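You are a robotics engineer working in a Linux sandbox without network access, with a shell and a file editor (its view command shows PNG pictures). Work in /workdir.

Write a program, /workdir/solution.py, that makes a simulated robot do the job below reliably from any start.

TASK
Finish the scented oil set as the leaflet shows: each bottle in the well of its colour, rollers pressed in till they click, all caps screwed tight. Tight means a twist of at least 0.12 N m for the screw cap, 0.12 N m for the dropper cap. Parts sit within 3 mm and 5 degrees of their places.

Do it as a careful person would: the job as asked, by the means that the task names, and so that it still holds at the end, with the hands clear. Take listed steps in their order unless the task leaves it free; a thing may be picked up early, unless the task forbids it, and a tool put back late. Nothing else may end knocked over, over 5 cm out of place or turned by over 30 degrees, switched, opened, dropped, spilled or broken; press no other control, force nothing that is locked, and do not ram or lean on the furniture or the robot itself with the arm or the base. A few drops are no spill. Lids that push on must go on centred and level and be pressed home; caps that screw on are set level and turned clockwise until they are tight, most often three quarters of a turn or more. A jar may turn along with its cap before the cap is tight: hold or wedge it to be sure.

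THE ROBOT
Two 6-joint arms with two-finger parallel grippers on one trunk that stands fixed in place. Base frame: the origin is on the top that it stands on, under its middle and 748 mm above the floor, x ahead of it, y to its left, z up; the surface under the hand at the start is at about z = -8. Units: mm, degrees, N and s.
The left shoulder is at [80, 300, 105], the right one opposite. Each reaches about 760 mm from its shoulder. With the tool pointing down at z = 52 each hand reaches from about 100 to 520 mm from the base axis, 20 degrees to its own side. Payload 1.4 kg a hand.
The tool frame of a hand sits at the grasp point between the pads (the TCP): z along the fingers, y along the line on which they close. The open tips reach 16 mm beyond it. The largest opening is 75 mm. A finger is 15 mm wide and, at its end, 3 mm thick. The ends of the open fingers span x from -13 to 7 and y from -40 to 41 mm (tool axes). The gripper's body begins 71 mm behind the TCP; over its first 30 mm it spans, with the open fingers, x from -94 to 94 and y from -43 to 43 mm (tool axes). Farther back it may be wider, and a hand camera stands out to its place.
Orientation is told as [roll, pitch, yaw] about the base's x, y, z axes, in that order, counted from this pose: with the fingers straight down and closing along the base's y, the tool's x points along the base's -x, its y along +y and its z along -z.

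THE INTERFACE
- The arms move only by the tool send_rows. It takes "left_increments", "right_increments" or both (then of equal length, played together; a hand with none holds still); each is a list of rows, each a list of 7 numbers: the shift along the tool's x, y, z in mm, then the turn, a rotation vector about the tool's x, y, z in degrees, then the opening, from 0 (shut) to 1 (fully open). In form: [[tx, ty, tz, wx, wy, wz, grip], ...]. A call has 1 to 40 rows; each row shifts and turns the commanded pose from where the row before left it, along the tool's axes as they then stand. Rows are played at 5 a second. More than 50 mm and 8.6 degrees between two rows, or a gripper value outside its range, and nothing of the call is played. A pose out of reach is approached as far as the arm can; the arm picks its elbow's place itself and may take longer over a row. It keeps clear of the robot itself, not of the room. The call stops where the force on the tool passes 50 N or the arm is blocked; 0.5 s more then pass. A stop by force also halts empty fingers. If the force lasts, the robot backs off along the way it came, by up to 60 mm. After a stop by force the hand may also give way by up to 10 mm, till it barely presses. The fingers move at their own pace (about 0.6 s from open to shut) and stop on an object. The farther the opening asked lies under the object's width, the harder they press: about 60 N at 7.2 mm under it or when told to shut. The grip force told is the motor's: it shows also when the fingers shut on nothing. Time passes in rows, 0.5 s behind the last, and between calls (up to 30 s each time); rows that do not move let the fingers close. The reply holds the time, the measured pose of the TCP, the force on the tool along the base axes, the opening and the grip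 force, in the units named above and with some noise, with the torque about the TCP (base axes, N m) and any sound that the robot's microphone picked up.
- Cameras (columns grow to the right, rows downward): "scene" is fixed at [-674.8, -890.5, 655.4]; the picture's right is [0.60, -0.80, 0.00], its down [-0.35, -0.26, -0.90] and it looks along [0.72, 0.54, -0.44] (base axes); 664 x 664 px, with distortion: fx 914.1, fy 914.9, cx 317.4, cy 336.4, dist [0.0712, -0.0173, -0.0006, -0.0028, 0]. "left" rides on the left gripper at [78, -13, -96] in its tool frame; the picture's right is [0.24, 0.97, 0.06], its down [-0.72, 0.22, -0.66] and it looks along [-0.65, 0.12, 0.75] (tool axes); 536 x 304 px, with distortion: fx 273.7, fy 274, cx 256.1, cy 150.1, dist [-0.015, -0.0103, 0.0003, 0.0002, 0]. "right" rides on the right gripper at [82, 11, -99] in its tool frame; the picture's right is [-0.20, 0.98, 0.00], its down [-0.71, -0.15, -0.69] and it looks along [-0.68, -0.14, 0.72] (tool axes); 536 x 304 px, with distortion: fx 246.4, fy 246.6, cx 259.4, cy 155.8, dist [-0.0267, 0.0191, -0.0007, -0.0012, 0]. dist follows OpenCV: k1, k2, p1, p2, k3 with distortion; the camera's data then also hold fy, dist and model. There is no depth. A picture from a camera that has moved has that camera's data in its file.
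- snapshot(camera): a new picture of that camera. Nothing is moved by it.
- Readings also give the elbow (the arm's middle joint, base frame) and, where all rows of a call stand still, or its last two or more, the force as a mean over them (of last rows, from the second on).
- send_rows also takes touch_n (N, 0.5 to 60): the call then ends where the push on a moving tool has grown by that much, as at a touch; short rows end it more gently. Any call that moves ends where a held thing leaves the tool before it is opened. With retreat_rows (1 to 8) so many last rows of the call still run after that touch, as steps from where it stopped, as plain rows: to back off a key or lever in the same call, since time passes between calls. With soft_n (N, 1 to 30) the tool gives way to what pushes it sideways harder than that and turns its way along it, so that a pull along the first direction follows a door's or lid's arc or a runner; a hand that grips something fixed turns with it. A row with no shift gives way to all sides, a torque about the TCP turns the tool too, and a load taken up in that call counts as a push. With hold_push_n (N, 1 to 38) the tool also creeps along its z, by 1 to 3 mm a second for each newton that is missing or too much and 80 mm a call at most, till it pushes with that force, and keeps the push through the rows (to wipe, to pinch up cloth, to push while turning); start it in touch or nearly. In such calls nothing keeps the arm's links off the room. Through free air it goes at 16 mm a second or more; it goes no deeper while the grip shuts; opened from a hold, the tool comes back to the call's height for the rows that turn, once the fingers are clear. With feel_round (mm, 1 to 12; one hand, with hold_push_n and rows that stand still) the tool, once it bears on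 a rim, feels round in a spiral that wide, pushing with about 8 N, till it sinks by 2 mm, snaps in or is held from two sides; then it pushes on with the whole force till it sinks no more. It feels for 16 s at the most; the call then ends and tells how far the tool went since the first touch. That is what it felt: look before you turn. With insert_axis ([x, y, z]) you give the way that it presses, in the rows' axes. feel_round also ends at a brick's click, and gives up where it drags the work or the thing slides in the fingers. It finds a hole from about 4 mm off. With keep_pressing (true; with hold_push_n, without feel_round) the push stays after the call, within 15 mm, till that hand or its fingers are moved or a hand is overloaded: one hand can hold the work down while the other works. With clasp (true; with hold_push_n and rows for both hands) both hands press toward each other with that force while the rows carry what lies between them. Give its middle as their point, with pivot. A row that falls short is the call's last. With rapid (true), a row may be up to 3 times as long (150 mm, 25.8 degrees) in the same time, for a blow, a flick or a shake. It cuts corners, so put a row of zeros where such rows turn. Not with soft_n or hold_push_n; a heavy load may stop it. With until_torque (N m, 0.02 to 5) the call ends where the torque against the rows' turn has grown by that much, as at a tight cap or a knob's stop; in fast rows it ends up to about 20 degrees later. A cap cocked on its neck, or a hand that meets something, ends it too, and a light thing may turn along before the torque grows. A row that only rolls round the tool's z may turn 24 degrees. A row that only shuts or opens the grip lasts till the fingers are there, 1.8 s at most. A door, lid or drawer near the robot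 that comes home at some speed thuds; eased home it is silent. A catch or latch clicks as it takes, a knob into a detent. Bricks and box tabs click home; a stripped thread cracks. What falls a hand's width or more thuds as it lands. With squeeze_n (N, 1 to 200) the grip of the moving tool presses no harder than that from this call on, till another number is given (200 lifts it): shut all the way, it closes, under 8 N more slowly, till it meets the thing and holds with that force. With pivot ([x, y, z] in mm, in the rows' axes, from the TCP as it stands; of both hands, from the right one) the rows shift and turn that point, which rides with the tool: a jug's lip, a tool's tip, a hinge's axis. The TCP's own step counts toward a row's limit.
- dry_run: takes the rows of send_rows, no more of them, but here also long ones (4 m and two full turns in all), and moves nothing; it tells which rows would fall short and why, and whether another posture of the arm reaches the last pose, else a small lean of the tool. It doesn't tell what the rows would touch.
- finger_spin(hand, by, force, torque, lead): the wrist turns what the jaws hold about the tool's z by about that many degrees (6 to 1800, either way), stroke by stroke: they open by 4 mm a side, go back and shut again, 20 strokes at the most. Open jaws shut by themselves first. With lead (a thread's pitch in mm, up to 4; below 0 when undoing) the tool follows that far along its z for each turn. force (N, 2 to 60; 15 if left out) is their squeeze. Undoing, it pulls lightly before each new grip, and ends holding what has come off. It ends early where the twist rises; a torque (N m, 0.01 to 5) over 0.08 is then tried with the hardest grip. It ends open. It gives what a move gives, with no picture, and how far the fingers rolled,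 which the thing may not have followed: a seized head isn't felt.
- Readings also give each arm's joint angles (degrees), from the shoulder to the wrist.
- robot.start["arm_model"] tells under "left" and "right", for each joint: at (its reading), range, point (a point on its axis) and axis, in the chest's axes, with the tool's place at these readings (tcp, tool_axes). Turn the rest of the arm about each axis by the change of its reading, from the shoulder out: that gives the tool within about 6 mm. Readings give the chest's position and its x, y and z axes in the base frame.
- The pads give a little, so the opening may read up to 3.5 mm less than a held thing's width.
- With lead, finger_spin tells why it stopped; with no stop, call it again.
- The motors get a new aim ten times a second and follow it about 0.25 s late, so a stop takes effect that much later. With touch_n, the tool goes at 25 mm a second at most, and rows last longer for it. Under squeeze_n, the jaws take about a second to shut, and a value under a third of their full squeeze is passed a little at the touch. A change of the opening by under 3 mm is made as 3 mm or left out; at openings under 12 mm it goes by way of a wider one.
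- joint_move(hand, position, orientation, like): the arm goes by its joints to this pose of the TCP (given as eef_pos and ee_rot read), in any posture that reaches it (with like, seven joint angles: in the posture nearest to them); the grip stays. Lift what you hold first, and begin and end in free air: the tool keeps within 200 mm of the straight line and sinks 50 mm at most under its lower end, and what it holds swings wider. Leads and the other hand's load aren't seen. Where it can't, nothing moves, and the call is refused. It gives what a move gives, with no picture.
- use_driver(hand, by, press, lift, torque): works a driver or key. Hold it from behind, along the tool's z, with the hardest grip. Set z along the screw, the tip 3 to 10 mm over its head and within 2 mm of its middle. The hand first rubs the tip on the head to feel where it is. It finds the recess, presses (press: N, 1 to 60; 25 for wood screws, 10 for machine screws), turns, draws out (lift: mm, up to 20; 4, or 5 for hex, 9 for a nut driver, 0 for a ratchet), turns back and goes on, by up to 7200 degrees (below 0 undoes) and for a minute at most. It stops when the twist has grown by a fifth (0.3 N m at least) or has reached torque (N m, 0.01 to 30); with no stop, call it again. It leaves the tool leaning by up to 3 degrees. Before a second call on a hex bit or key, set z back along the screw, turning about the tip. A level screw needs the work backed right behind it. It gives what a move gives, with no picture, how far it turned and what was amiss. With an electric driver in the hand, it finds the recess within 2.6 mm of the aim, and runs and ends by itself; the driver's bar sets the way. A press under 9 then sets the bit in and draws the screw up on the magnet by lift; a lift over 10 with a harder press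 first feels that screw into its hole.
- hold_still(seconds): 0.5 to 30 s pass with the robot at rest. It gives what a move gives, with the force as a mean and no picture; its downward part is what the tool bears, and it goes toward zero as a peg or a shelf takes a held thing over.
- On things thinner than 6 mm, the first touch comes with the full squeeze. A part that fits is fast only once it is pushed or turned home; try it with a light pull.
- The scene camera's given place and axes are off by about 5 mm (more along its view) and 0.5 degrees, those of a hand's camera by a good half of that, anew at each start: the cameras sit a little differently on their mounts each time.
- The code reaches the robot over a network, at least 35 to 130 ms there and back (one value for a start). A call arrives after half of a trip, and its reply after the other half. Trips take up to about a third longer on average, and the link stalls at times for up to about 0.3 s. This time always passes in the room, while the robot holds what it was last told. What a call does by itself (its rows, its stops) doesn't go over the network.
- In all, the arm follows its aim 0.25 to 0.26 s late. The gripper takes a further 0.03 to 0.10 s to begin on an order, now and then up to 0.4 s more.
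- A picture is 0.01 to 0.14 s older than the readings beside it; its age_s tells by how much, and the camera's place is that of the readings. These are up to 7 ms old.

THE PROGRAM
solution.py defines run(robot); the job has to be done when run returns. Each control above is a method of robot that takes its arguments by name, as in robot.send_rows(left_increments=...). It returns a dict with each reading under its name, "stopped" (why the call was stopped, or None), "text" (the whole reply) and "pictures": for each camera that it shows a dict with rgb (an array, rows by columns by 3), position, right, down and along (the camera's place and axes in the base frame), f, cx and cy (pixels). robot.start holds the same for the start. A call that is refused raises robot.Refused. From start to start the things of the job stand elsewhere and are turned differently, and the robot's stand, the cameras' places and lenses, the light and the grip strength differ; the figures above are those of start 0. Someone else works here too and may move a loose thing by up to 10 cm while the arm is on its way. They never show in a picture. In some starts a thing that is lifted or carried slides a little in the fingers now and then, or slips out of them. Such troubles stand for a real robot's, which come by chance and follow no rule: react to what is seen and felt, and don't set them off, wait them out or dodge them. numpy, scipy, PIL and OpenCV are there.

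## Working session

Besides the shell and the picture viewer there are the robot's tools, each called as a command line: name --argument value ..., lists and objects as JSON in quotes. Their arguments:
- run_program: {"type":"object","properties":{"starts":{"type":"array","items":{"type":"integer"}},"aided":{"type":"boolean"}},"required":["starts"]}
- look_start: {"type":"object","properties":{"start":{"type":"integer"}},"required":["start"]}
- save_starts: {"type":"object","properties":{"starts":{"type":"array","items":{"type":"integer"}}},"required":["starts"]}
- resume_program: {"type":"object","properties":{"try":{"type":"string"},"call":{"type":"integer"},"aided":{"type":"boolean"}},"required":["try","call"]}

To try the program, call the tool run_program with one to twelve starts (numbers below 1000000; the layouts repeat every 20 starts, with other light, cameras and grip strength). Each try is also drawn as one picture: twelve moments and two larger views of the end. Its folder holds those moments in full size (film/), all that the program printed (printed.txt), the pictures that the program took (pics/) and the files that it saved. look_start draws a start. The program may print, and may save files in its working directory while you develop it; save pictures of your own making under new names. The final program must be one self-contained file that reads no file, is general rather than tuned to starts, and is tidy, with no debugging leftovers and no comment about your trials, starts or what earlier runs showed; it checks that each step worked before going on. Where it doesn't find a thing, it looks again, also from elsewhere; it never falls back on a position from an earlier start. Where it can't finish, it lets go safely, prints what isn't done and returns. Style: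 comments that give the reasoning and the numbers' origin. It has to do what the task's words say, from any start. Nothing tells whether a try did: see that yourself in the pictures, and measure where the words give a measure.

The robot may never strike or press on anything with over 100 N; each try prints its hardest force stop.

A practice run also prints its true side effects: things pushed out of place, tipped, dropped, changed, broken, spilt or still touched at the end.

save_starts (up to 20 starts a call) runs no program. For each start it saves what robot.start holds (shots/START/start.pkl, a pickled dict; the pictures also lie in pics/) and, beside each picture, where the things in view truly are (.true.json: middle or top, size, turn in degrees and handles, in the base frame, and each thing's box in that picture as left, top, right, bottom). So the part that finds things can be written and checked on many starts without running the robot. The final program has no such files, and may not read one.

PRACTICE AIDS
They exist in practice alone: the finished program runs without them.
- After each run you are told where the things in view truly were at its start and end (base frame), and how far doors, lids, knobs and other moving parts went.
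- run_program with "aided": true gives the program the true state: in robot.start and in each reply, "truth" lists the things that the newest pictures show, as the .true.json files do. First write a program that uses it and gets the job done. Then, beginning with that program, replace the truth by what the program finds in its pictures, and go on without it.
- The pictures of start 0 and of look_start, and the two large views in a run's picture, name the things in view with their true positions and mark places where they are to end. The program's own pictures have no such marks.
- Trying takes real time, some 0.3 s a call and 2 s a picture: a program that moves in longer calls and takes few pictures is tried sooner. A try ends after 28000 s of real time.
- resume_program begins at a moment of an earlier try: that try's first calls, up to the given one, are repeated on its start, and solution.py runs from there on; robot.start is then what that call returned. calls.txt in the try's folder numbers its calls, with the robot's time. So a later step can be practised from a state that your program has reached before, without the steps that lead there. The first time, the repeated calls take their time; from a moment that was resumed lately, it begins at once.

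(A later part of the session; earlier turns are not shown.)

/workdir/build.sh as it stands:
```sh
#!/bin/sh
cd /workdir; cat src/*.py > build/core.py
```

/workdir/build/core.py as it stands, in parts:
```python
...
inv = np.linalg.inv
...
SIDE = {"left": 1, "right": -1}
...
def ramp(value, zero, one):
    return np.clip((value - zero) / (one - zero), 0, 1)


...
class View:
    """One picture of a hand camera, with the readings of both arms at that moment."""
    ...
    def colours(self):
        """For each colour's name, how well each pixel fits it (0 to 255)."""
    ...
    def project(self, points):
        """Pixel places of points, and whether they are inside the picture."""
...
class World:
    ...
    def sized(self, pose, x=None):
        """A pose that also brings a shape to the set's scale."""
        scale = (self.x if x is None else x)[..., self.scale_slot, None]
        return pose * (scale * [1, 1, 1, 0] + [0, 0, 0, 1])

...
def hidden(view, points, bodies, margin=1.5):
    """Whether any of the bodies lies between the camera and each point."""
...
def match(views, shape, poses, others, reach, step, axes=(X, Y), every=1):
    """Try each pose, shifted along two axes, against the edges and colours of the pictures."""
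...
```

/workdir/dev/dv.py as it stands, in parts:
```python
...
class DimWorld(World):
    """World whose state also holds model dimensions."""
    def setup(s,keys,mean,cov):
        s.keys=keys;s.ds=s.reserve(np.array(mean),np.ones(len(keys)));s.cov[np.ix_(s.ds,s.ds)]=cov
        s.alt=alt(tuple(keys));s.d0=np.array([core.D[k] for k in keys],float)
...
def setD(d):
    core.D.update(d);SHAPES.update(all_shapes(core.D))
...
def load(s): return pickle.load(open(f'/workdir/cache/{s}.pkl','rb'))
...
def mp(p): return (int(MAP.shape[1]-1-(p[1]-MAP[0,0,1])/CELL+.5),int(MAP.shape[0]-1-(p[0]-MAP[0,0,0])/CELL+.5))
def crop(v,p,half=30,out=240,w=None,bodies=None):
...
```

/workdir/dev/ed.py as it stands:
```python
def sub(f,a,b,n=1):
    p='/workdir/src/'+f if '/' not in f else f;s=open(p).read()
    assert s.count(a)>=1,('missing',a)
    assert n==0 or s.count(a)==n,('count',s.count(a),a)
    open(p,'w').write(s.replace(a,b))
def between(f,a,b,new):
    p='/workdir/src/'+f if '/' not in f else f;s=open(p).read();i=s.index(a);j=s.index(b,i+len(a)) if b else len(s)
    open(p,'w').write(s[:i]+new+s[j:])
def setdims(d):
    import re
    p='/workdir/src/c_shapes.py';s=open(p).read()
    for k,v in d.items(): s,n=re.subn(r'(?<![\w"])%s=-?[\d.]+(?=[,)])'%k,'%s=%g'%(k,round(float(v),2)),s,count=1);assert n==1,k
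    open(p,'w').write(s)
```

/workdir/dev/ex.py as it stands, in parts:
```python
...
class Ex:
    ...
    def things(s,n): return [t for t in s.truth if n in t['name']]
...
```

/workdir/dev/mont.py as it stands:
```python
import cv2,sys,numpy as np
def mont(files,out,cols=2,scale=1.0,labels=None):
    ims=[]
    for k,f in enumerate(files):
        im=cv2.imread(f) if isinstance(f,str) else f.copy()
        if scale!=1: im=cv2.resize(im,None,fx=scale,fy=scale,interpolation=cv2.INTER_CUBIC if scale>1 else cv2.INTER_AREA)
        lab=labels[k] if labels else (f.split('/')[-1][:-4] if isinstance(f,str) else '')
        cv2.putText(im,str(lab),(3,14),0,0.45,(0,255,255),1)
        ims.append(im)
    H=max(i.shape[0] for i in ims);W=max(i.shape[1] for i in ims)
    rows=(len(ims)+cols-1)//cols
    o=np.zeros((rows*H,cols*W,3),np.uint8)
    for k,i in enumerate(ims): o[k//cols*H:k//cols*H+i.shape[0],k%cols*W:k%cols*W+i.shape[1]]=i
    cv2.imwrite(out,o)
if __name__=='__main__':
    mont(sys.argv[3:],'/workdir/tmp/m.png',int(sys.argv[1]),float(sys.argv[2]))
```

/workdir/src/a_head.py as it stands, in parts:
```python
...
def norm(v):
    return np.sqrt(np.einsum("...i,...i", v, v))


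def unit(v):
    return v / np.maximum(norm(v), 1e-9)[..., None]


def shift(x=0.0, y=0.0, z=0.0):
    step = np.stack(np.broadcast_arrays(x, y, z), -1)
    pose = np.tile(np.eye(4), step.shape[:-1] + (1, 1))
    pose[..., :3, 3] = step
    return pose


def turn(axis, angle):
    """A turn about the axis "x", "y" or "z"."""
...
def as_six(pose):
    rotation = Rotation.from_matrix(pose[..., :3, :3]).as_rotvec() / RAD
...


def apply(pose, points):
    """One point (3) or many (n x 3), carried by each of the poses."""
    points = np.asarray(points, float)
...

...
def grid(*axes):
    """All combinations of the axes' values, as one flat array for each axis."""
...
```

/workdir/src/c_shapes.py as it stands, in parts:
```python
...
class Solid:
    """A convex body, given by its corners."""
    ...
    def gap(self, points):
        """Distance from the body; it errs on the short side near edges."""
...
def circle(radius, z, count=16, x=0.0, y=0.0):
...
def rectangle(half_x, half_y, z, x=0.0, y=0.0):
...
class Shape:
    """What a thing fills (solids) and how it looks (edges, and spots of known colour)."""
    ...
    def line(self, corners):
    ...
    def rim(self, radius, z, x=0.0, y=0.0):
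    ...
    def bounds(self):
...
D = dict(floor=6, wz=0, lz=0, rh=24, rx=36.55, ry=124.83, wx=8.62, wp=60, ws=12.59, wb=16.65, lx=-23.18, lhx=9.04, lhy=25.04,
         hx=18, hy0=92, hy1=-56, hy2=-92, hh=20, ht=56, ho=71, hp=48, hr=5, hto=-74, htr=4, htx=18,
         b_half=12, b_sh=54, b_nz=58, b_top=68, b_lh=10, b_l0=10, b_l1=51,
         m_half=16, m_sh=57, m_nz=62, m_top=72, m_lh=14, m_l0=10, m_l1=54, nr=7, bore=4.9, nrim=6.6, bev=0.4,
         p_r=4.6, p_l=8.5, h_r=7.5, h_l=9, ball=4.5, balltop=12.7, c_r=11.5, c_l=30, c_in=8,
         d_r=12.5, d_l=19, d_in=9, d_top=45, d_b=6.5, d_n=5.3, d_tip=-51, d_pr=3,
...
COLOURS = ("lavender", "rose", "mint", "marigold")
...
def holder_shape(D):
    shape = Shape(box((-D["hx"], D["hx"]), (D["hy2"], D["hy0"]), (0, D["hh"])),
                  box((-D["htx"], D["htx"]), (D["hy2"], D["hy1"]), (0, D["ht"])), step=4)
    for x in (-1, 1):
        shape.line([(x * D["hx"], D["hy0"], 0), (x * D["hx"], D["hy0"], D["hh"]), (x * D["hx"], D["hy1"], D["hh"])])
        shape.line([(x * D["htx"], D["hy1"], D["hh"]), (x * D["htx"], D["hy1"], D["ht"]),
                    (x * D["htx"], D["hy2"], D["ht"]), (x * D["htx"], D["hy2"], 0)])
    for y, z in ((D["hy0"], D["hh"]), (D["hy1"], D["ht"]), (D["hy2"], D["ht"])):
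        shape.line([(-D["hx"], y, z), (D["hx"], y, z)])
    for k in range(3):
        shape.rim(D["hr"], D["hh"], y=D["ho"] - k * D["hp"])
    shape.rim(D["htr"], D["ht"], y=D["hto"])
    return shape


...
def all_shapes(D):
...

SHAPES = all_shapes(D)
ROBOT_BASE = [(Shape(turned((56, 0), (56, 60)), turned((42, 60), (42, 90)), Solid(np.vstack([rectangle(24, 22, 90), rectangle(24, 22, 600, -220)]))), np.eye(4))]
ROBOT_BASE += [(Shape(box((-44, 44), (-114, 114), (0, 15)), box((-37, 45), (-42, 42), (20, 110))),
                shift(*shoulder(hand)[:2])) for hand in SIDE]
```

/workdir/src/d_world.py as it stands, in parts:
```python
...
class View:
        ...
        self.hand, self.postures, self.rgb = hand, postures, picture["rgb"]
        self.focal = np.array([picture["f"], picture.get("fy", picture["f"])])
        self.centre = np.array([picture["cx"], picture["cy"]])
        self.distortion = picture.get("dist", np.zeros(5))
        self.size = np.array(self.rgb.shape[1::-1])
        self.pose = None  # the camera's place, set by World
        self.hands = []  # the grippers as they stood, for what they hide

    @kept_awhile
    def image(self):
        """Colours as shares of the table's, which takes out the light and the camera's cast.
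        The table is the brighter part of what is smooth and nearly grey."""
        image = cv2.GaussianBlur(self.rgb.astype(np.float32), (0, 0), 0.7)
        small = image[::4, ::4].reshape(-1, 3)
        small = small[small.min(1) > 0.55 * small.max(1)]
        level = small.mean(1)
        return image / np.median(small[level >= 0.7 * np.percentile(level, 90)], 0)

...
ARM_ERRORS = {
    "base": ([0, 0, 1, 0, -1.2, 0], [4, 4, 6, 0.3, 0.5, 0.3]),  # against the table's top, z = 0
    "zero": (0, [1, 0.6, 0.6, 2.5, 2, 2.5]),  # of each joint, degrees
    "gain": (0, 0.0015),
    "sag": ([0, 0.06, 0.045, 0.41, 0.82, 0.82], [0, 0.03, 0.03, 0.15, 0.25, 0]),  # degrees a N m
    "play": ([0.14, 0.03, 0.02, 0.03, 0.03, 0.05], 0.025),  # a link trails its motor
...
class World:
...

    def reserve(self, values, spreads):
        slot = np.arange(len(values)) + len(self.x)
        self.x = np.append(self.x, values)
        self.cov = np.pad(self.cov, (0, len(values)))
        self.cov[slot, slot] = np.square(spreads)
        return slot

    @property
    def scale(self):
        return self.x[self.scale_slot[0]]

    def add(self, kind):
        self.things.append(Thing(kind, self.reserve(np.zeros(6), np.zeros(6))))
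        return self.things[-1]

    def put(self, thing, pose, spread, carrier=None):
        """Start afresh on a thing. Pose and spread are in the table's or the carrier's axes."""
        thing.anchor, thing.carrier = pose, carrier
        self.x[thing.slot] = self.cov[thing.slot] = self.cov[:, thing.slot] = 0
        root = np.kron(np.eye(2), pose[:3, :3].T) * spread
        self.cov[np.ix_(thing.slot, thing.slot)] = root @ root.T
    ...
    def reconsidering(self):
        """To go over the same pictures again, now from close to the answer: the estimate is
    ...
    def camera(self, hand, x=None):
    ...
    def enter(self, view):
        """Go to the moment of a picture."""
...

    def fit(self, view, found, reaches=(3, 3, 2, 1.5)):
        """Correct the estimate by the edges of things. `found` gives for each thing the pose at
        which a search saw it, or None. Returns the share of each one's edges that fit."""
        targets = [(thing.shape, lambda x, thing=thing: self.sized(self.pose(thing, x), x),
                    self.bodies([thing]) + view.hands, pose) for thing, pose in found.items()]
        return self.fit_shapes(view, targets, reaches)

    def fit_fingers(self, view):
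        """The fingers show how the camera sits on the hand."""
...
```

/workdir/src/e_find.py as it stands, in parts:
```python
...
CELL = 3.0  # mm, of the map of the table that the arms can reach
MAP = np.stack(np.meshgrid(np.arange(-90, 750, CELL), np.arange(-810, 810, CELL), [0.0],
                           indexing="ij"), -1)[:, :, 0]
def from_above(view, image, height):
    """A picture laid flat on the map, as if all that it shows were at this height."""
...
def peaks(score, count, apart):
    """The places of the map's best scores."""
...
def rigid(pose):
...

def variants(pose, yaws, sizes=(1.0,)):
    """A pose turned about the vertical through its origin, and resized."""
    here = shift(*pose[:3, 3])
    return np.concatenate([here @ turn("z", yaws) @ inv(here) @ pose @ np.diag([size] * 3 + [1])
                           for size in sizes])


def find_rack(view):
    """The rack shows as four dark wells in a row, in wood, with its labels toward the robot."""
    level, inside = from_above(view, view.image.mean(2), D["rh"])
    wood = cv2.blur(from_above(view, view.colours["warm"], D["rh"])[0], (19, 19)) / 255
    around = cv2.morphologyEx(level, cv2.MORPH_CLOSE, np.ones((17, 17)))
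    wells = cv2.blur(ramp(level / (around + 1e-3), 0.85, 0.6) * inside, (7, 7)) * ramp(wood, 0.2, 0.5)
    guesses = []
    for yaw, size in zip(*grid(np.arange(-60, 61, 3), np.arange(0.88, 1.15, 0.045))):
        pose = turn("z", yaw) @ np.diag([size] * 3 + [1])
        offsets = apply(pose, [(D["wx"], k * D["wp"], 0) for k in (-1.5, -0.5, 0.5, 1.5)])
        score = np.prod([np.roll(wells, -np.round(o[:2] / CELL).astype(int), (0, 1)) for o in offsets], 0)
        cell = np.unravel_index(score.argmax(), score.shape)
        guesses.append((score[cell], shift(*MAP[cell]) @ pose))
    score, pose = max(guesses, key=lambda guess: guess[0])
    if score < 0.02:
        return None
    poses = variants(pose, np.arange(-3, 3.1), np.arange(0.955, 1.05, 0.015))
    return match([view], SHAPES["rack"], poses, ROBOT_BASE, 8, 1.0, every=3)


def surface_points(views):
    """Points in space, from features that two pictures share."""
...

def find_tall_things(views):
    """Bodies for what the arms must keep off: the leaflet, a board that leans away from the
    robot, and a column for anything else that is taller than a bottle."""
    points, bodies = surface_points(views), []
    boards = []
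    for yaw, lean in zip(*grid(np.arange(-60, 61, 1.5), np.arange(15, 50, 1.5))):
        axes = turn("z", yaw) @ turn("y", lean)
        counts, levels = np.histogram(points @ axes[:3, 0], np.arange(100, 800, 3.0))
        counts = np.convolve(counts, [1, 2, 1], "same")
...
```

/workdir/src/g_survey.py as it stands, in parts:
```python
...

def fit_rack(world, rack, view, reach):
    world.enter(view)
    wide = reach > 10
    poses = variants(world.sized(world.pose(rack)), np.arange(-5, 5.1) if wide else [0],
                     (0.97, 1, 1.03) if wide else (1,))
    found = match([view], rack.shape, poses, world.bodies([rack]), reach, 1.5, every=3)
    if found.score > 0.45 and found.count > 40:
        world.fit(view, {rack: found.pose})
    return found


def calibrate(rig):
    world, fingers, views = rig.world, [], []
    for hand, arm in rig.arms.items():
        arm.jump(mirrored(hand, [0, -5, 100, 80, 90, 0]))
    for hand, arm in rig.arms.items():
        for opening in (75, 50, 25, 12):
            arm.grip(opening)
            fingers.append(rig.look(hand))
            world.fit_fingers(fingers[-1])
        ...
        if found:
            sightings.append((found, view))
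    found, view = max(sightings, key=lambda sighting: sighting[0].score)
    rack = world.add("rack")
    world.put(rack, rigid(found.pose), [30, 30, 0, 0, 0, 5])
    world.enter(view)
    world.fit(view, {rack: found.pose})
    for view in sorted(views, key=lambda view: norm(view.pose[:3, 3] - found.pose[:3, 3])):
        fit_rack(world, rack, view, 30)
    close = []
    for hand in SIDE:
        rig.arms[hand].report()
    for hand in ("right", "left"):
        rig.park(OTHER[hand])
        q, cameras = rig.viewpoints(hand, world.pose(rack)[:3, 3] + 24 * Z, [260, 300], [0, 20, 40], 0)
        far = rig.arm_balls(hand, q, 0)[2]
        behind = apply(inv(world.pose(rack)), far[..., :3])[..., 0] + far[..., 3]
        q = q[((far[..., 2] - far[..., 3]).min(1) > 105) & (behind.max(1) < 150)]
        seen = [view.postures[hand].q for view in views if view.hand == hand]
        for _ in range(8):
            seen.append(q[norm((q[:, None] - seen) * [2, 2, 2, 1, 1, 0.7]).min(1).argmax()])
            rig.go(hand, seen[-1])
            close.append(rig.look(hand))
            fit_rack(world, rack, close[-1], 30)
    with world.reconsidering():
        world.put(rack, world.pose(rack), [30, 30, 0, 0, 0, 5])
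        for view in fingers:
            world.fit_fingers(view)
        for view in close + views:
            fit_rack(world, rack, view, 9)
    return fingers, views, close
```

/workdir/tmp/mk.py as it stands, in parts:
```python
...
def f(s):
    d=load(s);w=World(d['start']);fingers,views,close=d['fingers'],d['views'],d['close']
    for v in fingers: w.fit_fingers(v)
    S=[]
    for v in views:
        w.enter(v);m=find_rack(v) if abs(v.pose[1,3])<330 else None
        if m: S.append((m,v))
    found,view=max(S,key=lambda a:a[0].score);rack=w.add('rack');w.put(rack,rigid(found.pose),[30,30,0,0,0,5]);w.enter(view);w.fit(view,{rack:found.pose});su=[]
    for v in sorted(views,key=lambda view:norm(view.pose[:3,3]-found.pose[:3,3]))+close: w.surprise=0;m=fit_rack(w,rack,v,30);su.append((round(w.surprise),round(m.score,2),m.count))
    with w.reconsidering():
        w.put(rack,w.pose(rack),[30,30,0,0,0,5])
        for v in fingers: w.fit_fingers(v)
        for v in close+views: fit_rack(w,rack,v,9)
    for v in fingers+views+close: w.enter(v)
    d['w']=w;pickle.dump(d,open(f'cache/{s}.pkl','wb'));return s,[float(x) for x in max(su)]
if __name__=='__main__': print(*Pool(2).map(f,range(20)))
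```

View /workdir/tmp/m.png

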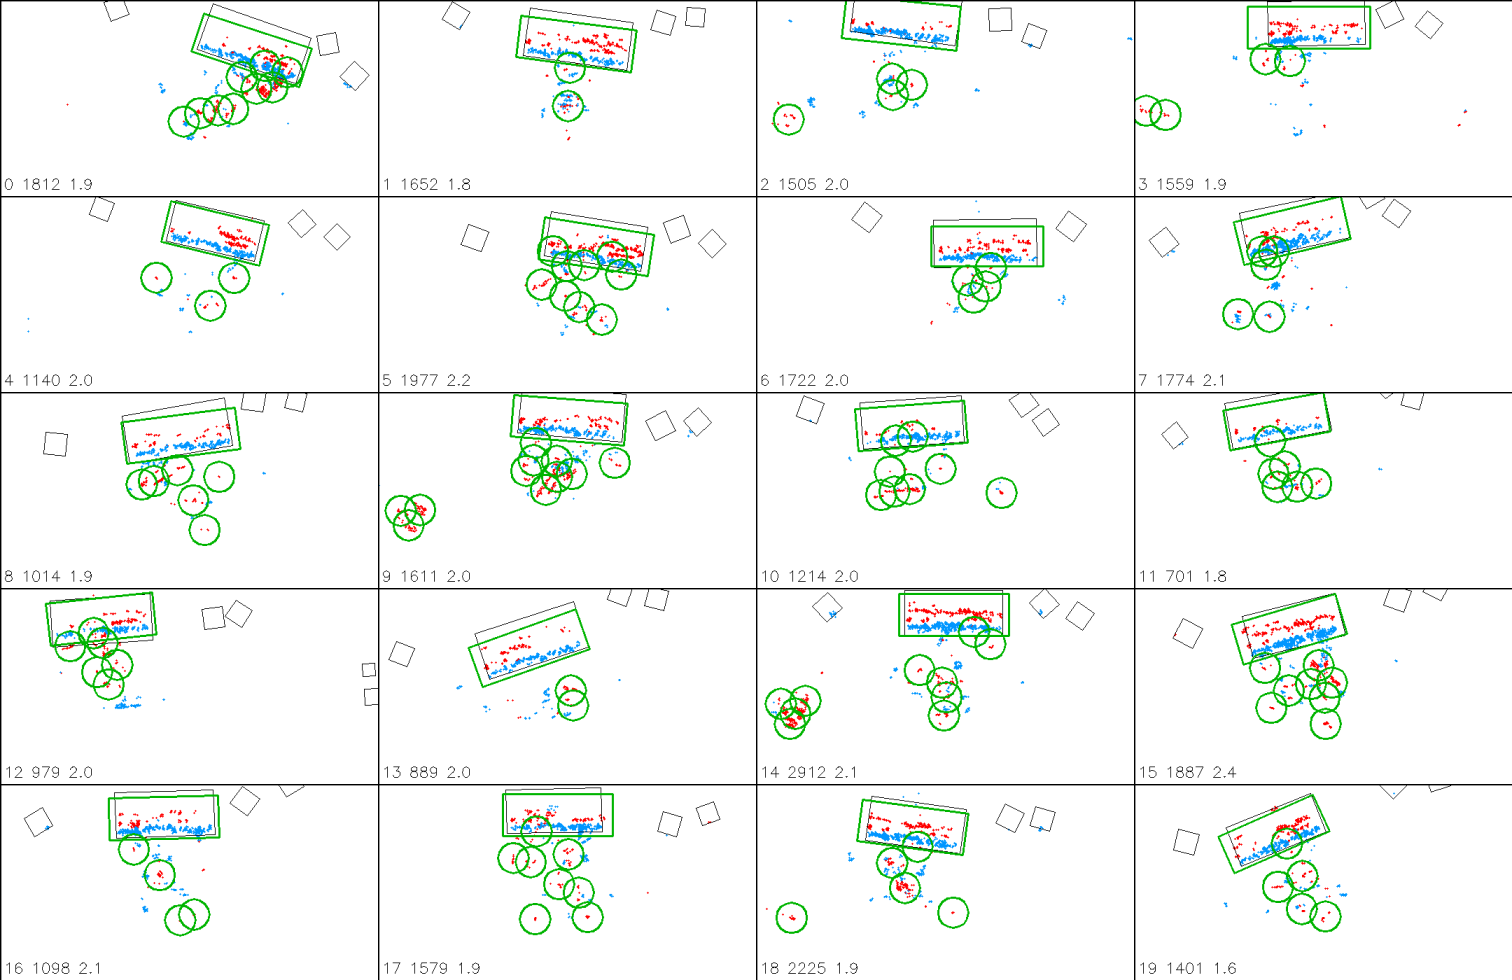

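```bash
cd /workdir; python3 - <<'E'
import sys;sys.path.insert(0,'dev')
from ed import *
between('e_find.py','def find_tall_things','','''def find_leaflet(views):
    """The leaflet is a board that leans away from the robot: the plane with the most features.
    Returns the bodies to keep off: the board with all under it, or none."""
    points, boards = surface_points(views), []
    for yaw, lean in zip(*grid(np.arange(-60, 61, 1.5), np.arange(15, 50, 1.5))):
        axes = turn("z", yaw) @ turn("y", lean)
        counts, levels = np.histogram(points @ axes[:3, 0], np.arange(100, 800, 3.0))
        counts = np.convolve(counts, [1, 2, 1], "same")
        boards.append((counts.max(), axes @ shift(levels[counts.argmax()] + 1.5)))
    count, pose = max(boards, key=lambda board: board[0])
    if count < 60:
        return []
    local = apply(inv(pose), points)
    along = np.sort(local[np.abs(local[:, 0]) < 5, 1])
    along = max(np.split(along, 1 + np.nonzero(np.diff(along) > 70)[0]), key=len)
    sides = np.percentile(along, [0.5, 99.5]) + [-40, 40]  # its margins are blank
    foot = -pose[2, 3] / pose[2, 2]
    face = apply(pose, np.stack(grid([-4], sides, [foot, foot + 360]), 1))
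    return [(Shape(Solid(np.vstack([face, face * [1, 1, 0]]))), np.eye(4))]


def table_map(views, bodies, measure, height):
    """A measure of each pixel, laid flat and averaged over the pictures that show each place
    with none of the bodies in the way. Pictures count the more, the steeper they see it."""
    total, weights = 0, 0.05
    for view in views:
        columns, rows = (np.arange(1.5, size, 4) for size in view.size)
        rays = view.rays(np.stack(grid(rows, columns)[::-1], 1))
        ends = view.pose[:3, 3] + rays * view.pose[2, 3] / np.maximum(-rays[:, 2:], 0.1)
        free = ~hidden(view, ends, bodies, 1.5) & ~hidden(view, ends, view.hands, 4)
        free = cv2.resize(free.reshape(len(rows), -1).astype(np.float32), view.size) > 0.95
        flat, inside = from_above(view, np.dstack([measure(view) * free, free]).astype(np.float32), height)
        weight = inside * unit(view.pose[:3, 3] - MAP)[..., 2] ** 4
        total, weights = total + weight * flat[..., 0], weights + weight * flat[..., 1]
    return total / weights


def find_clutter(views, rack, bodies):
    """The jars and the wall: wide patches behind the rack that don't look like the table.
    Returns each place's distance from them."""
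    bare = table_map(views, [], lambda view: view.colours["white"] / 255, 0) > 0.4
    bare |= apply(inv(rack), MAP)[..., 0] < 130
    for shape, pose in bodies:
        bare |= shape.bounds.gap(apply(inv(pose), MAP + Z)) < 15
    clutter = ndimage.distance_transform_edt(~bare, CELL) > 30
    clutter[-1] = True  # the map ends beyond the arms' reach
    return ndimage.distance_transform_edt(~clutter, CELL) - 45


def resting_poses(kind, step):
    """The ways in which a thing can rest with its middle over the origin, at scale 1."""
    corners = SHAPES[kind].bounds.corners
    yaws = np.arange(0, 360, step)
    if kind == "holder":
        return turn("z", np.arange(-60, 61, step / 4))
    lying = turn("z", yaws) @ shift(z=corners[:, 0].max()) @ turn("y", 90) @ shift(z=-MIDDLE[kind])
    if kind == "dropper":
        return lying
    standing = turn("z", yaws[yaws < (90 if kind in COLOURS else 1)]) @ shift(z=-corners[:, 2].min())
    upturned = [shift(z=corners[:, 2].max()) @ turn("y", 180)] if kind == "cap" else []
    return np.array([*lying, *standing, *upturned])


def telltale(kind, view):
    """How much each pixel looks like a piece of such a thing."""
    if kind == "roller":  # white on the white table, but busy with edges
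        busy = np.hypot(*(slope.mean(2) for slope in view.slopes))
        return ramp(busy, 0.008, 0.05) * view.colours["white"] / 255
    return view.colours[{"holder": "warm", "cap": "warm", "dropper": "black"}.get(kind, kind)] / 255


def best_views(views, point, bodies, count):
    """The nearest and steepest pictures that show all round a point."""
    around = point + circle(11, 0, 4)

    def worth(view):
        shown = view.project(around)[1] & ~hidden(view, around, bodies + view.hands)
        return shown.mean() ** 2 * view.pose[2, 3] / norm(view.pose[:3, 3] - point) ** 3

    ranked = sorted(zip(map(worth, views), range(len(views))), reverse=True)
    return [views[k] for value, k in ranked[:count] if value > 0]


def guesses(world, kind, views, count):
    """Places where such a thing may be, apart from those that are known: best matches first."""
    shape, bodies = SHAPES[kind], world.bodies()
    height, width = {"holder": (20, 45), "roller": (8, 15)}.get(kind, (30 if kind in COLOURS else 12, 21))
    likely = table_map(views, bodies, functools.partial(telltale, kind), height)
    seeds = [place for _, place in peaks(cv2.GaussianBlur(likely, (0, 0), width / 3 / CELL) - 0.02, count, width)]
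    poses, found = world.sized(np.eye(4)) @ resting_poses(kind, 12), []
    for seed in seeds:
        shown_in = best_views(views, seed + (height + 6) * Z, bodies, 4)
        reach, step = (75, 3) if kind == "holder" else (0.45 * height + 4.5, 1.5)
        rough = match(shown_in, shape, shift(*seed) @ poses, bodies, reach, step, every=3)
        found.append(match(shown_in, shape, variants(kind, rough.pose, np.arange(-6, 7, 2)), bodies, 3, 0.75))
    return sorted(found, key=lambda guess: -guess.score)


''')
between('e_find.py','def variants','def find_rack','''def variants(kind, pose, yaws, sizes=(1.0,)):
    """A pose turned about the vertical through the thing's middle, and resized."""
    here = shift(*apply(pose, MIDDLE[kind] * Z))
    return np.concatenate([here @ turn("z", yaws) @ inv(here) @ pose @ np.diag([size] * 3 + [1])
                           for size in sizes])


''')
sub('e_find.py','variants(pose, np.arange(-3','variants("rack", pose, np.arange(-3')
sub('g_survey.py','variants(world.sized','variants("rack", world.sized')
sub('c_shapes.py','SHAPES = all_shapes(D)\n','''SHAPES = all_shapes(D)
MIDDLE = {"rack": 0, "holder": 0, "roller": 4.5, "cap": 15, "dropper": 10, **dict.fromkeys(COLOURS, 30)}
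''')
sub('c_shapes.py','''    shape.rim(D["htr"], D["ht"], y=D["hto"])
''','''    shape.rim(D["htr"], D["ht"], y=D["hto"])
    shape.spots["warm"] = np.stack(grid([-11, 11], np.arange(-50, 90, 12), [D["hh"]]), 1)
''')
E
./build.sh; cat > tmp/a.py <<'E'
import sys;sys.path.insert(0,'dev')
from dv import *
from multiprocessing import Pool
def f(s):
    d=load(s);w=d['w'];V=d['views']+d['close'];t0=time.time();B=find_leaflet(V);w.fixtures=ROBOT_BASE+B;t1=time.time();C=find_clutter(V,w.pose(w.things[0]),w.bodies());t2=time.time();im=np.full(MAP.shape,255,np.uint8)
    im[C[::-1,::-1]<0]=(200,200,255);G=guesses(w,'holder',V,5);t3=time.time()
    for t in d['truth']: cv2.polylines(im,[np.array([mp(p) for p in apply(shift(*t['centre'])@turn('z',t['yaw']),rectangle(t['size'][0]/2,t['size'][1]/2,0))])],True,(0,0,0))
    for sh,T in B+[(SHAPES['holder'],G[0].pose)]: cv2.polylines(im,[cv2.convexHull(np.array([mp(p) for p in apply(T,sh.solids[0].corners)]))],True,(0,180,0),2)
    print(s,[round(float(g.score),2) for g in G],as_six(inv(w.pose(w.things[0]))@rigid(G[0].pose))[[0,1,5]]/[w.scale,w.scale,1],np.diff([t0,t1,t2,t3]) if s==0 else '')
    d['holder']=G[0].pose;pickle.dump(d,open(f'cache/{s}.pkl','wb'))
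    im[:2]=im[:,:2]=0;return im
if __name__=='__main__': mont(Pool(2).map(f,range(20)),'tmp/m.png',4,0.6)
E
python3 tmp/a.py
```

```text
0 [0.46, 0.14, 0.1, 0.09, 0.08] [  60.69 -276.      0.65] [1.82 1.93 4.  ]
1 [0.4, 0.38, 0.15, 0.12, 0.11] [  56.32 -267.39    0.13] 
2 [0.45, 0.31, 0.17, 0.11, 0.06] [  57.31 -273.9     1.63] 
6 [0.5, 0.2, 0.15, 0.14, 0.12] [  56.87 -266.87    0.22] 
7 [0.41, 0.17, 0.11, 0.1, 0.09] [  60.54 -288.55    0.46] 
8 [0.49, 0.47, 0.17, 0.17, 0.14] [  62.   -289.27    1.39] 
15 [0.48, 0.17, 0.16, 0.14, 0.13] [  60.6  -289.78    1.36] 
16 [0.46, 0.43, 0.17, 0.12, 0.09] [  60.24 -284.47    0.83] 
17 [0.37, 0.29, 0.13, 0.12, 0.09] [  51.21 -249.18   -0.81] 
3 [0.4, 0.39, 0.14, 0.12, 0.08] [  59.82 -279.68    0.49] 
4 [0.47, 0.43, 0.13, 0.09, 0.06] [  56.18 -266.12    1.42] 
5 [0.6, 0.56, 0.18, 0.16, 0.11] [  57.67 -264.16   -0.64] 
9 [0.46, 0.42, 0.15, 0.09, 0.08] [  54.49 -259.03    0.25] 
10 [0.54, 0.47, 0.2, 0.12, 0.08] [  60.69 -285.03    0.52] 
11 [0.38, 0.19, 0.09, 0.09, 0.08] [  58.29 -277.91    1.68] 
12 [0.38, 0.14, 0.13, 0.13, 0.09] [  53.79 -251.2    -0.08] 
13 [0.45, 0.15, 0.15, 0.07, 0.06] [  52.97 -253.47    1.42] 
14 [0.46, 0.43, 0.17, 0.12, 0.09] [  53.81 -254.13    0.7 ] 
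18 [0.53, 0.36, 0.12, 0.11, 0.11] [  53.33 -249.06    0.76] 
19 [0.45, 0.43, 0.19, 0.17, 0.12] [  53.7  -256.98    0.81] 
```

View /workdir/tmp/m.png

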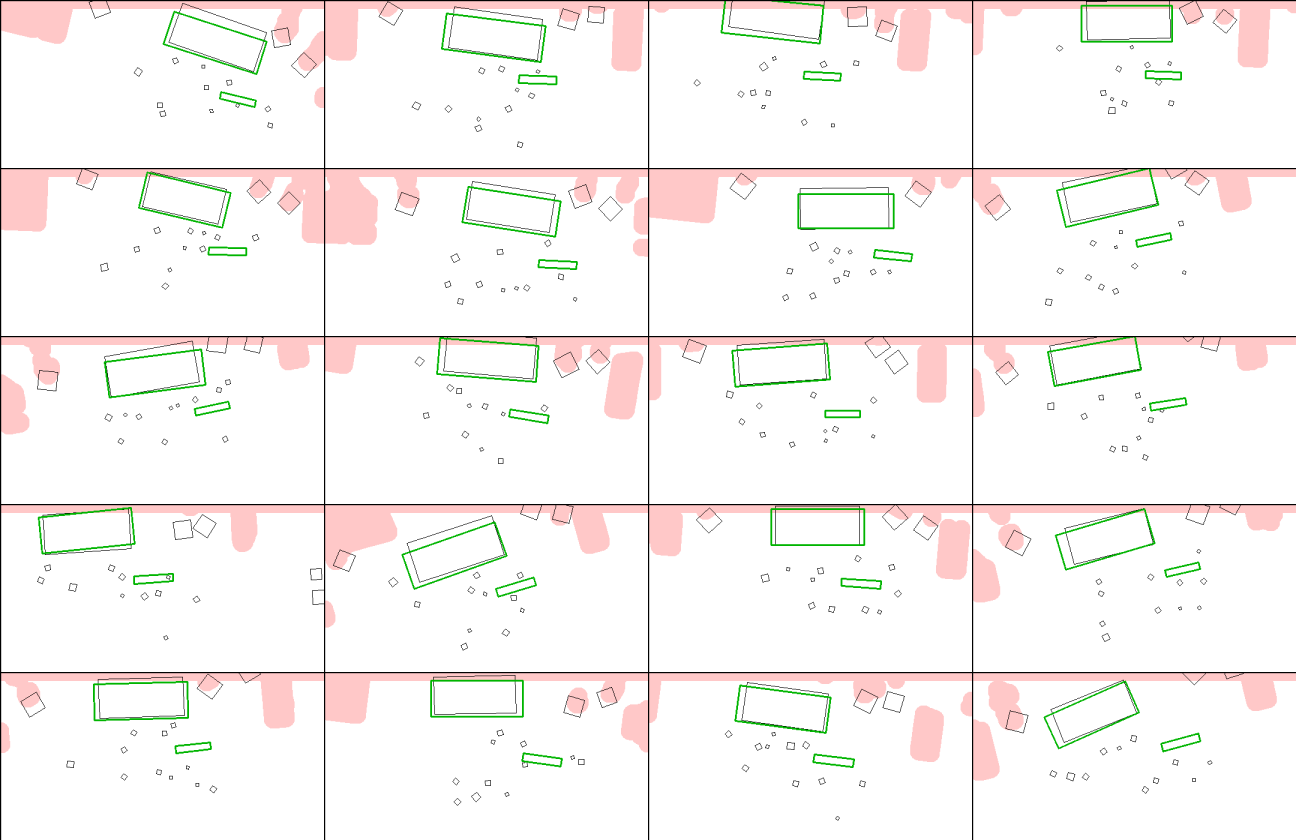

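```bash
cd /workdir; cat > tmp/b.py <<'E'
import sys;sys.path.insert(0,'dev')
from dv import *
d=load(12);p=(382,-33,15);w=d['w']
print([t for t in d['truth'] if t['centre'][0]==382],apply(inv(d['holder']),p))
for h in SIDE: print(h,*[f'{k} {w.x[i]*(100 if k=="gain" else 1)}' for k,i in w.slots[h].items() if k in('base','zero')])
V=[v for v in d['views']+d['close'] if v.project(np.array(p,float))[1] and not hidden(v,np.array([p],float),v.hands)[0]]
V.sort(key=lambda v:norm(v.pose[:3,3]-p));ims=[crop(v,p,70,280) for v in V[:13]]
for s in (12,32):
    pp=pickle.load(open(f'shots/{s}/start.pkl','rb'))['pictures']['scene'];v=View('scene',pp,{});v.pose=shift(*pp['position']);v.pose[:3,:3]=np.stack([pp[k] for k in('right','down','along')],1);ims.append(crop(v,np.array(p),70,280)[::-1,::-1].copy())
mont(ims,'tmp/m.png',5)
E
python3 tmp/b.py
```

```text
[{'name': 'roller insert', 'centre': [382.0, -33.0, 3.0], 'size': [16.0, 16.0, 22.0], 'yaw': -20.0, 'tilt': 90, 'foot_top_z': [-5.0, 11.0], 'kind': 'roller'}] [  2.45 -69.44  14.1 ]
left base [-0.   -0.03  4.47  0.32 -0.18  0.15] zero [ 1.7  -0.77 -0.23 -5.    1.53  2.04]
right base [ 0.   0.   1.   0.  -1.2  0. ] zero [-0.  0.  0.  0.  0.  0.]
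```

View /workdir/tmp/m.png

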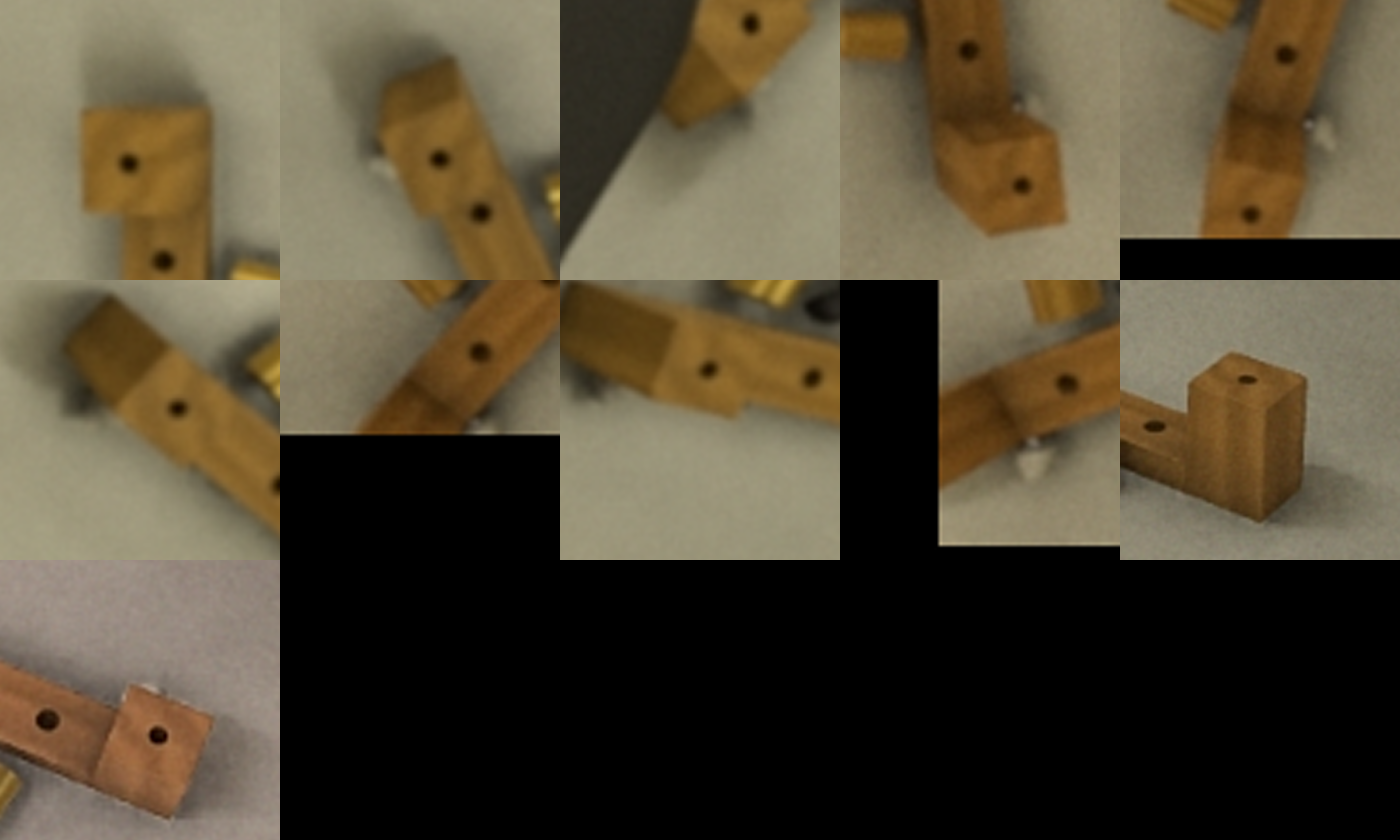

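```bash
cd /workdir; python3 - <<'E'
import sys;sys.path.insert(0,'dev')
from ed import *
between('g_survey.py','def fit_rack','def calibrate','''def fit_rack(world, rack, view):
    """Calibrate by a picture if it shows the rack. Till an arm has seen the rack a few times,
    it may be off by more than half the wells' pitch, and the whole picture is searched."""
    world.enter(view)
    doubt, pose = world.doubt(view, rack), world.sized(world.pose(rack))
    if doubt > 12:
        found = find_rack(view)
    else:
        poses = variants("rack", pose, np.arange(-4, 5), (0.97, 1, 1.03)) if doubt > 2.5 else pose[None]
        found = match([view], rack.shape, poses, world.bodies([rack]), 6 + 2 * doubt, 1.5, every=3)
    seen = (found is not None and found.score > (0.52 if doubt > 12 else 0.45) and found.count > 40
            and norm(found.pose[:3, 3] - pose[:3, 3]) < 15 + 5 * doubt)
    if seen:
        world.fit(view, {rack: found.pose})
    return seen


''')
sub('d_world.py','    def fit(self, view, found','''    def doubt(self, view, thing):
        """By how many millimetres a thing may be off where the camera expects it."""
        spread = np.sqrt(np.diag(self.cov)) + 1e-9
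        trials = self.x + np.vstack([0 * spread, np.diag(spread)])
        places = (inv(self.camera(view.hand, trials)) @ self.pose(thing, trials))[:, :3, 3]
        slopes = (places[1:] - places[0]) / spread[:, None]
        return np.sqrt(np.trace(slopes.T @ self.cov @ slopes))

    def fit(self, view, found''')
sub('g_survey.py','fit_rack(world, rack, view, 30)','fit_rack(world, rack, view)')
sub('g_survey.py','fit_rack(world, rack, view, 9)','fit_rack(world, rack, view)')
sub('g_survey.py','close[-1], 30)','close[-1])')
between('c_shapes.py','    for y, z in ((D["hy0"]','    for k in range(3)','''    for x, y, z in ((D["hx"], D["hy0"], D["hh"]), (D["htx"], D["hy1"], D["ht"]), (D["htx"], D["hy2"], D["ht"])):
        shape.line([(-x, y, z), (x, y, z)])
''')
sub('e_find.py','''    bare = table_map(views, [], lambda view: view.colours["white"] / 255, 0) > 0.4
''','''    def plain(view):
        return ndimage.binary_erosion((view.colours["white"] > 128) & (view.busy < 0.02), iterations=2, border_value=1)

    bare = table_map(views, [], plain, 0) > 0.3
''')
sub('e_find.py','''        busy = np.hypot(*(slope.mean(2) for slope in view.slopes))
        return ramp(busy,''','''        return ramp(view.busy,''')
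sub('d_world.py','''    @kept_awhile
    def edge_maps''','''    @property
    def busy(self):
        return np.hypot(*(slope.mean(2) for slope in self.slopes))

    @kept_awhile
    def edge_maps''')
f='/workdir/tmp/mk.py'
sub(f,'m=fit_rack(w,rack,v,30);su.append((round(w.surprise),round(m.score,2),m.count))','m=fit_rack(w,rack,v);su.append((round(w.surprise),m))')
sub(f,'for v in close+views: fit_rack(w,rack,v,9)','n=[v.hand for v in close+views if fit_rack(w,rack,v)]')
sub(f,'[float(x) for x in max(su)]','max(su)[0],int(sum(a[1] for a in su)),n.count("left"),n.count("right")')
sub(f,"w.put(rack,w.pose(rack),[30,30,0,0,0,5])\n","w.put(rack,w.pose(rack),[30,30,0,0,0,5])\n")
E
./build.sh; time python3 tmp/mk.py; cat > tmp/fd.py <<'E'
import sys;sys.path.insert(0,'dev')
from dv import *
from multiprocessing import Pool
fixed='floor wp fz fx0 ft0 fy0 b_half m_half b_top m_top c_l d_top hy0 bore d_in'.split()
keys=[k for k in D if k not in fixed]
def init(s):
    d=load(s);w=d['w'];V=d['views']+d['close'];w.fixtures=ROBOT_BASE+find_leaflet(V);g=guesses(w,'holder',V,2)[0];w.put(w.add('holder'),rigid(g.pose),[3,3,0,0,0,2]);o=[]
    for t in d['truth']:
        k=t['kind']
        if k not in SHAPES: continue
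        c=np.array([*t['centre'][:2],0]);bv=best_views(V,c+25*Z,w.bodies(),4);P=w.sized(np.eye(4))@resting_poses(k,6);P=P[(P[:,2,2]>.5)==(k in COLOURS)]
        m=match(bv,SHAPES[k],shift(*c)@P,w.bodies(),24 if k=='dropper' else 15,1.5,every=2)
        if m.score>0.25: th=w.add(k);th.truth=t;w.put(th,rigid(m.pose),[2,2,0,0,0,5])
    pickle.dump(d,open(f'cache/t{s}.pkl','wb'))
def fit(a):
    s,dd=a;setD(dd);d=load(f't{s}');w0=d['w'];w=DimWorld(d['start']);w.fixtures=w0.fixtures;n=len(w.x);w.x[:]=w0.x[:n]
    for t in w0.things: th=w.add(t.kind);th.truth=getattr(t,'truth',0);w.put(th,w0.pose(t),[30,30,0,0,0,10])
    m=len(w.x);w.setup(keys,[D[k] for k in keys],np.eye(len(keys))*.5**2)
    with w.reconsidering():
        for v in d['fingers']: w.fit_fingers(v)
        for v in d['close']: w.enter(v);w.fit(v,{w.things[0]:None})
        for v in d['close']+d['views']: w.enter(v);w.fit(v,{t:None for t in w.things},(2.5,2,1.5))
    I=inv(w.cov[np.ix_(w.ds,w.ds)]);w0.x[:n]=w.x[:n]
    for t,u in zip(w0.things,w.things): w0.put(t,w.pose(u),[1,1,0,0,0,1])
    for v in d['fingers']+d['views']+d['close']: w0.enter(v)
    pickle.dump(d,open(f'cache/t{s}.pkl','wb'))
    return I-np.eye(len(keys))*4,I@(w.x[w.ds]-w.d0),[[w.x[i] for i in w.slots[h].values()] for h in SIDE],[t['foot_top_z'][0] for t in d['truth'] if t['kind']=='rose'][0]
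if __name__=='__main__':
    p=Pool(2)
    if len(sys.argv)<2: p.map(init,range(20))
    for it in range(4):
        o=p.map(fit,[(s,dict(D)) for s in range(20)]);C=inv(sum(a[0] for a in o)+np.eye(len(keys)));dx=C@sum(a[1] for a in o);setD({k:D[k]+x for k,x in zip(keys,dx)})
    print(*[f'{k}={D[k]:.2f}({x:.1f}~{e:.1f})' for k,x,e in zip(keys,dx,np.sqrt(np.diag(C)))]);pickle.dump(dict(D),open('tmp/dims.pkl','wb'))
    A=np.array([a[2] for a in o]);A[:,:,2]*=100;A[:,:,0,2]+=np.array([a[3] for a in o])[:,None]
    for i,k in enumerate(list(ARM_ERRORS)[:-1]): print(k,'L',A[:,0,i].mean(0),'R',A[:,1,i].mean(0),'sd',A[:,:,i].std((0,1)))
E
time python3 tmp/fd.py
```

```text
(0, 5, 23, 7, 12) (1, 3, 26, 13, 13) (2, 11, 21, 13, 10) (3, 3, 22, 12, 10) (4, 6, 23, 12, 13) (5, 10, 24, 12, 13) (6, 8, 25, 4, 11) (7, 44, 23, 12, 12) (8, 7, 24, 11, 12) (9, 4, 25, 11, 13) (10, 4, 20, 12, 10) (11, 5, 22, 12, 12) (12, 45, 21, 11, 9) (13, 8, 24, 14, 12) (14, 3, 26, 13, 13) (15, 4, 26, 14, 13) (16, 12, 26, 11, 13) (17, 6, 25, 11, 12) (18, 5, 24, 11, 11) (19, 4, 26, 14, 11)
real	1m3.106s
user	1m53.348s
sys	0m1.094s
/workdir/build/core.py:787: RuntimeWarning: invalid value encountered in sqrt
  step = 1e-3 * np.sqrt(np.diag(self.cov)) + 1e-9
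/workdir/build/core.py:787: RuntimeWarning: invalid value encountered in sqrt
  step = 1e-3 * np.sqrt(np.diag(self.cov)) + 1e-9
Traceback (most recent call last):
  File "/workdir/tmp/fd.py", line 32, in <module>
    o=p.map(fit,[(s,dict(D)) for s in range(20)]);C=inv(sum(a[0] for a in o)+np.eye(len(keys)));dx=C@sum(a[1] for a in o);setD({k:D[k]+x for k,x in zip(keys,dx)})
                                                                                                                          ~~~~^^^^^^^^^^^^^^^^^^^^^^^^^^^^^^^^^^^^
  File "/workdir/dev/dv.py", line 29, in setD
    core.D.update(d);SHAPES.update(all_shapes(core.D))
                                   ~~~~~~~~~~^^^^^^^^
  File "/workdir/build/core.py", line 473, in all_shapes
    return {"rack": rack_shape(D), "holder": holder_shape(D), "roller": roller_shape(D),
                    ~~~~~~~~~~^^^
  File "/workdir/build/core.py", line 373, in rack_shape
    shape = Shape(box(across, (-D["ry"], D["ry"]), (0, D["floor"])), step=5)
                  ~~~^^^^^^^^^^^^^^^^^^^^^^^^^^^^^^^^^^^^^^^^^^^^^^
  File "/workdir/build/core.py", line 292, in box
    return Solid(list(itertools.product(xs, ys, zs)))
  File "/workdir/build/core.py", line 273, in __init__
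    self.planes = np.unique(ConvexHull(self.corners).equations.round(5), axis=0)
                            ~~~~~~~~~~^^^^^^^^^^^^^^
  File "scipy/spatial/_qhull.pyx", line 2492, in scipy.spatial._qhull.ConvexHull.__init__
  File "scipy/spatial/_qhull.pyx", line 284, in scipy.spatial._qhull._Qhull.__init__
ValueError: Points cannot contain NaN

real	1m50.017s
user	3m15.516s
sys	0m5.049s
```

```bash
cd /workdir; python3 - <<'E'
import sys;sys.path.insert(0,'dev')
from ed import *
between('g_survey.py','def fit_rack','def calibrate','''def fit_rack(world, rack, view):
    """Calibrate by a picture if it shows the rack. Till an arm has seen the rack a few times,
    it may be off by more than half the wells' pitch, so the search widens step by step."""
    world.enter(view)
    doubt, pose, others = world.doubt(view, rack), world.sized(world.pose(rack)), world.bodies([rack])
    found = match([view], rack.shape, pose[None], others, 9, 1.5, every=3)
    if found.score < 0.58 and doubt > 2.5:
        poses = variants("rack", pose, np.arange(-5, 6), (0.97, 1, 1.03))
        found = match([view], rack.shape, poses, others, 27, 1.5, every=3)
    if found.score < 0.52 and doubt > 10:
        found = find_rack(view) or found
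    seen = found.score > 0.5 and found.count > 40 and norm(found.pose[:3, 3] - pose[:3, 3]) < 15 + 5 * doubt
    if seen:
        world.fit(view, {rack: found.pose})
    return seen


''')
sub('d_world.py','np.sqrt(np.diag(self.cov))','np.sqrt(np.abs(np.diag(self.cov)))',0)
E
./build.sh; python3 tmp/mk.py; time python3 tmp/fd.py
```

```text
(0, 5, 23, 12, 12) (1, 3, 26, 13, 13) (2, 11, 22, 13, 10) (3, 3, 24, 13, 11) (4, 6, 24, 12, 13) (5, 10, 26, 12, 14) (6, 8, 25, 12, 11) (7, 44, 23, 13, 12) (8, 7, 24, 12, 13) (9, 4, 25, 12, 13) (10, 7, 22, 12, 10) (11, 4, 24, 12, 12) (12, 45, 21, 13, 9) (13, 10, 26, 14, 12) (14, 3, 26, 13, 13) (15, 4, 26, 14, 13) (16, 12, 26, 13, 13) (17, 6, 25, 12, 13) (18, 5, 24, 12, 12) (19, 4, 27, 14, 13)
wz=0.10(0.0~0.0) lz=0.72(-0.0~0.0) rh=25.53(0.0~0.0) rx=36.52(0.0~0.0) ry=124.86(0.0~0.0) wx=8.59(0.0~0.0) ws=12.58(0.0~0.0) wb=16.64(0.0~0.0) lx=-23.35(-0.0~0.0) lhx=9.01(0.0~0.0) lhy=25.01(0.0~0.0) hx=18.23(0.0~0.0) hy1=-55.09(0.0~0.1) hy2=-94.65(-0.1~0.1) hh=15.71(-0.0~0.0) ht=57.74(0.2~0.0) ho=70.00(-0.1~0.0) hp=47.97(-0.0~0.0) hr=4.89(0.0~0.0) hto=-74.80(-0.0~0.1) htr=3.76(-0.0~0.0) htx=17.84(-0.0~0.0) b_sh=54.75(0.0~0.0) b_nz=57.86(0.0~1.0) b_lh=10.57(0.1~0.0) b_l0=8.03(-0.0~0.0) b_l1=51.56(0.0~0.0) m_sh=58.44(0.1~0.0) m_nz=61.85(-0.0~1.0) m_lh=14.85(0.2~0.0) m_l0=11.63(0.0~0.0) m_l1=55.51(0.0~0.0) nr=6.76(-0.0~0.0) nrim=6.63(0.0~0.0) bev=0.53(-0.0~0.0) p_r=4.23(-0.1~0.0) p_l=7.98(-0.0~0.0) h_r=7.19(-0.0~0.0) h_l=8.94(0.1~0.0) ball=5.03(0.1~0.1) balltop=12.93(0.1~0.1) c_r=11.12(0.0~0.0) c_in=9.30(0.2~0.0) d_r=12.08(-0.0~0.0) d_l=17.22(-0.0~0.0) d_b=6.95(-0.0~0.0) d_n=5.11(-0.0~0.0) d_tip=-50.40(-0.1~0.2) d_pr=2.73(0.0~0.0) fx=5.85(0.0~0.0) ft1=7.62(0.0~0.0) fz1=-11.99(-0.0~0.1) ft2=22.28(-0.0~0.0) fsx=-54.43(0.0~0.2) fsy=2.24(0.0~0.0)
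base L [ 0.1   0.31 -1.62  0.05 -0.83  0.  ] R [-0.12 -0.31 -0.81  0.05 -0.96 -0.01] sd [3.   2.18 2.3  0.17 0.4  0.09]
zero L [ 0.05  0.15 -0.14  0.26  0.43 -0.16] R [-0.07  0.25  0.14  0.05 -0.04 -0.21] sd [0.99 0.45 0.42 2.48 1.51 2.22]
gain L [-0.02 -0.02 -0.04  0.04  0.04  0.04] R [ 0.02 -0.02 -0.07  0.01  0.02 -0.01] sd [0.1  0.05 0.09 0.06 0.05 0.06]
sag L [0.   0.05 0.04 0.38 0.72 0.82] R [0.   0.05 0.04 0.41 0.76 0.82] sd [0.   0.02 0.01 0.08 0.13 0.  ]
play L [0.14 0.03 0.01 0.03 0.03 0.05] R [0.13 0.03 0.02 0.02 0.02 0.05] sd [0.02 0.01 0.01 0.02 0.02 0.01]
mount L [ 0.79  1.51 -0.6  -0.14  0.02  0.04] R [-1.07 -0.67 -0.23 -0.04  0.21 -0.06] sd [1.84 2.13 4.   0.21 0.23 0.15]
real	5m2.853s
user	9m23.796s
sys	0m5.987s
```

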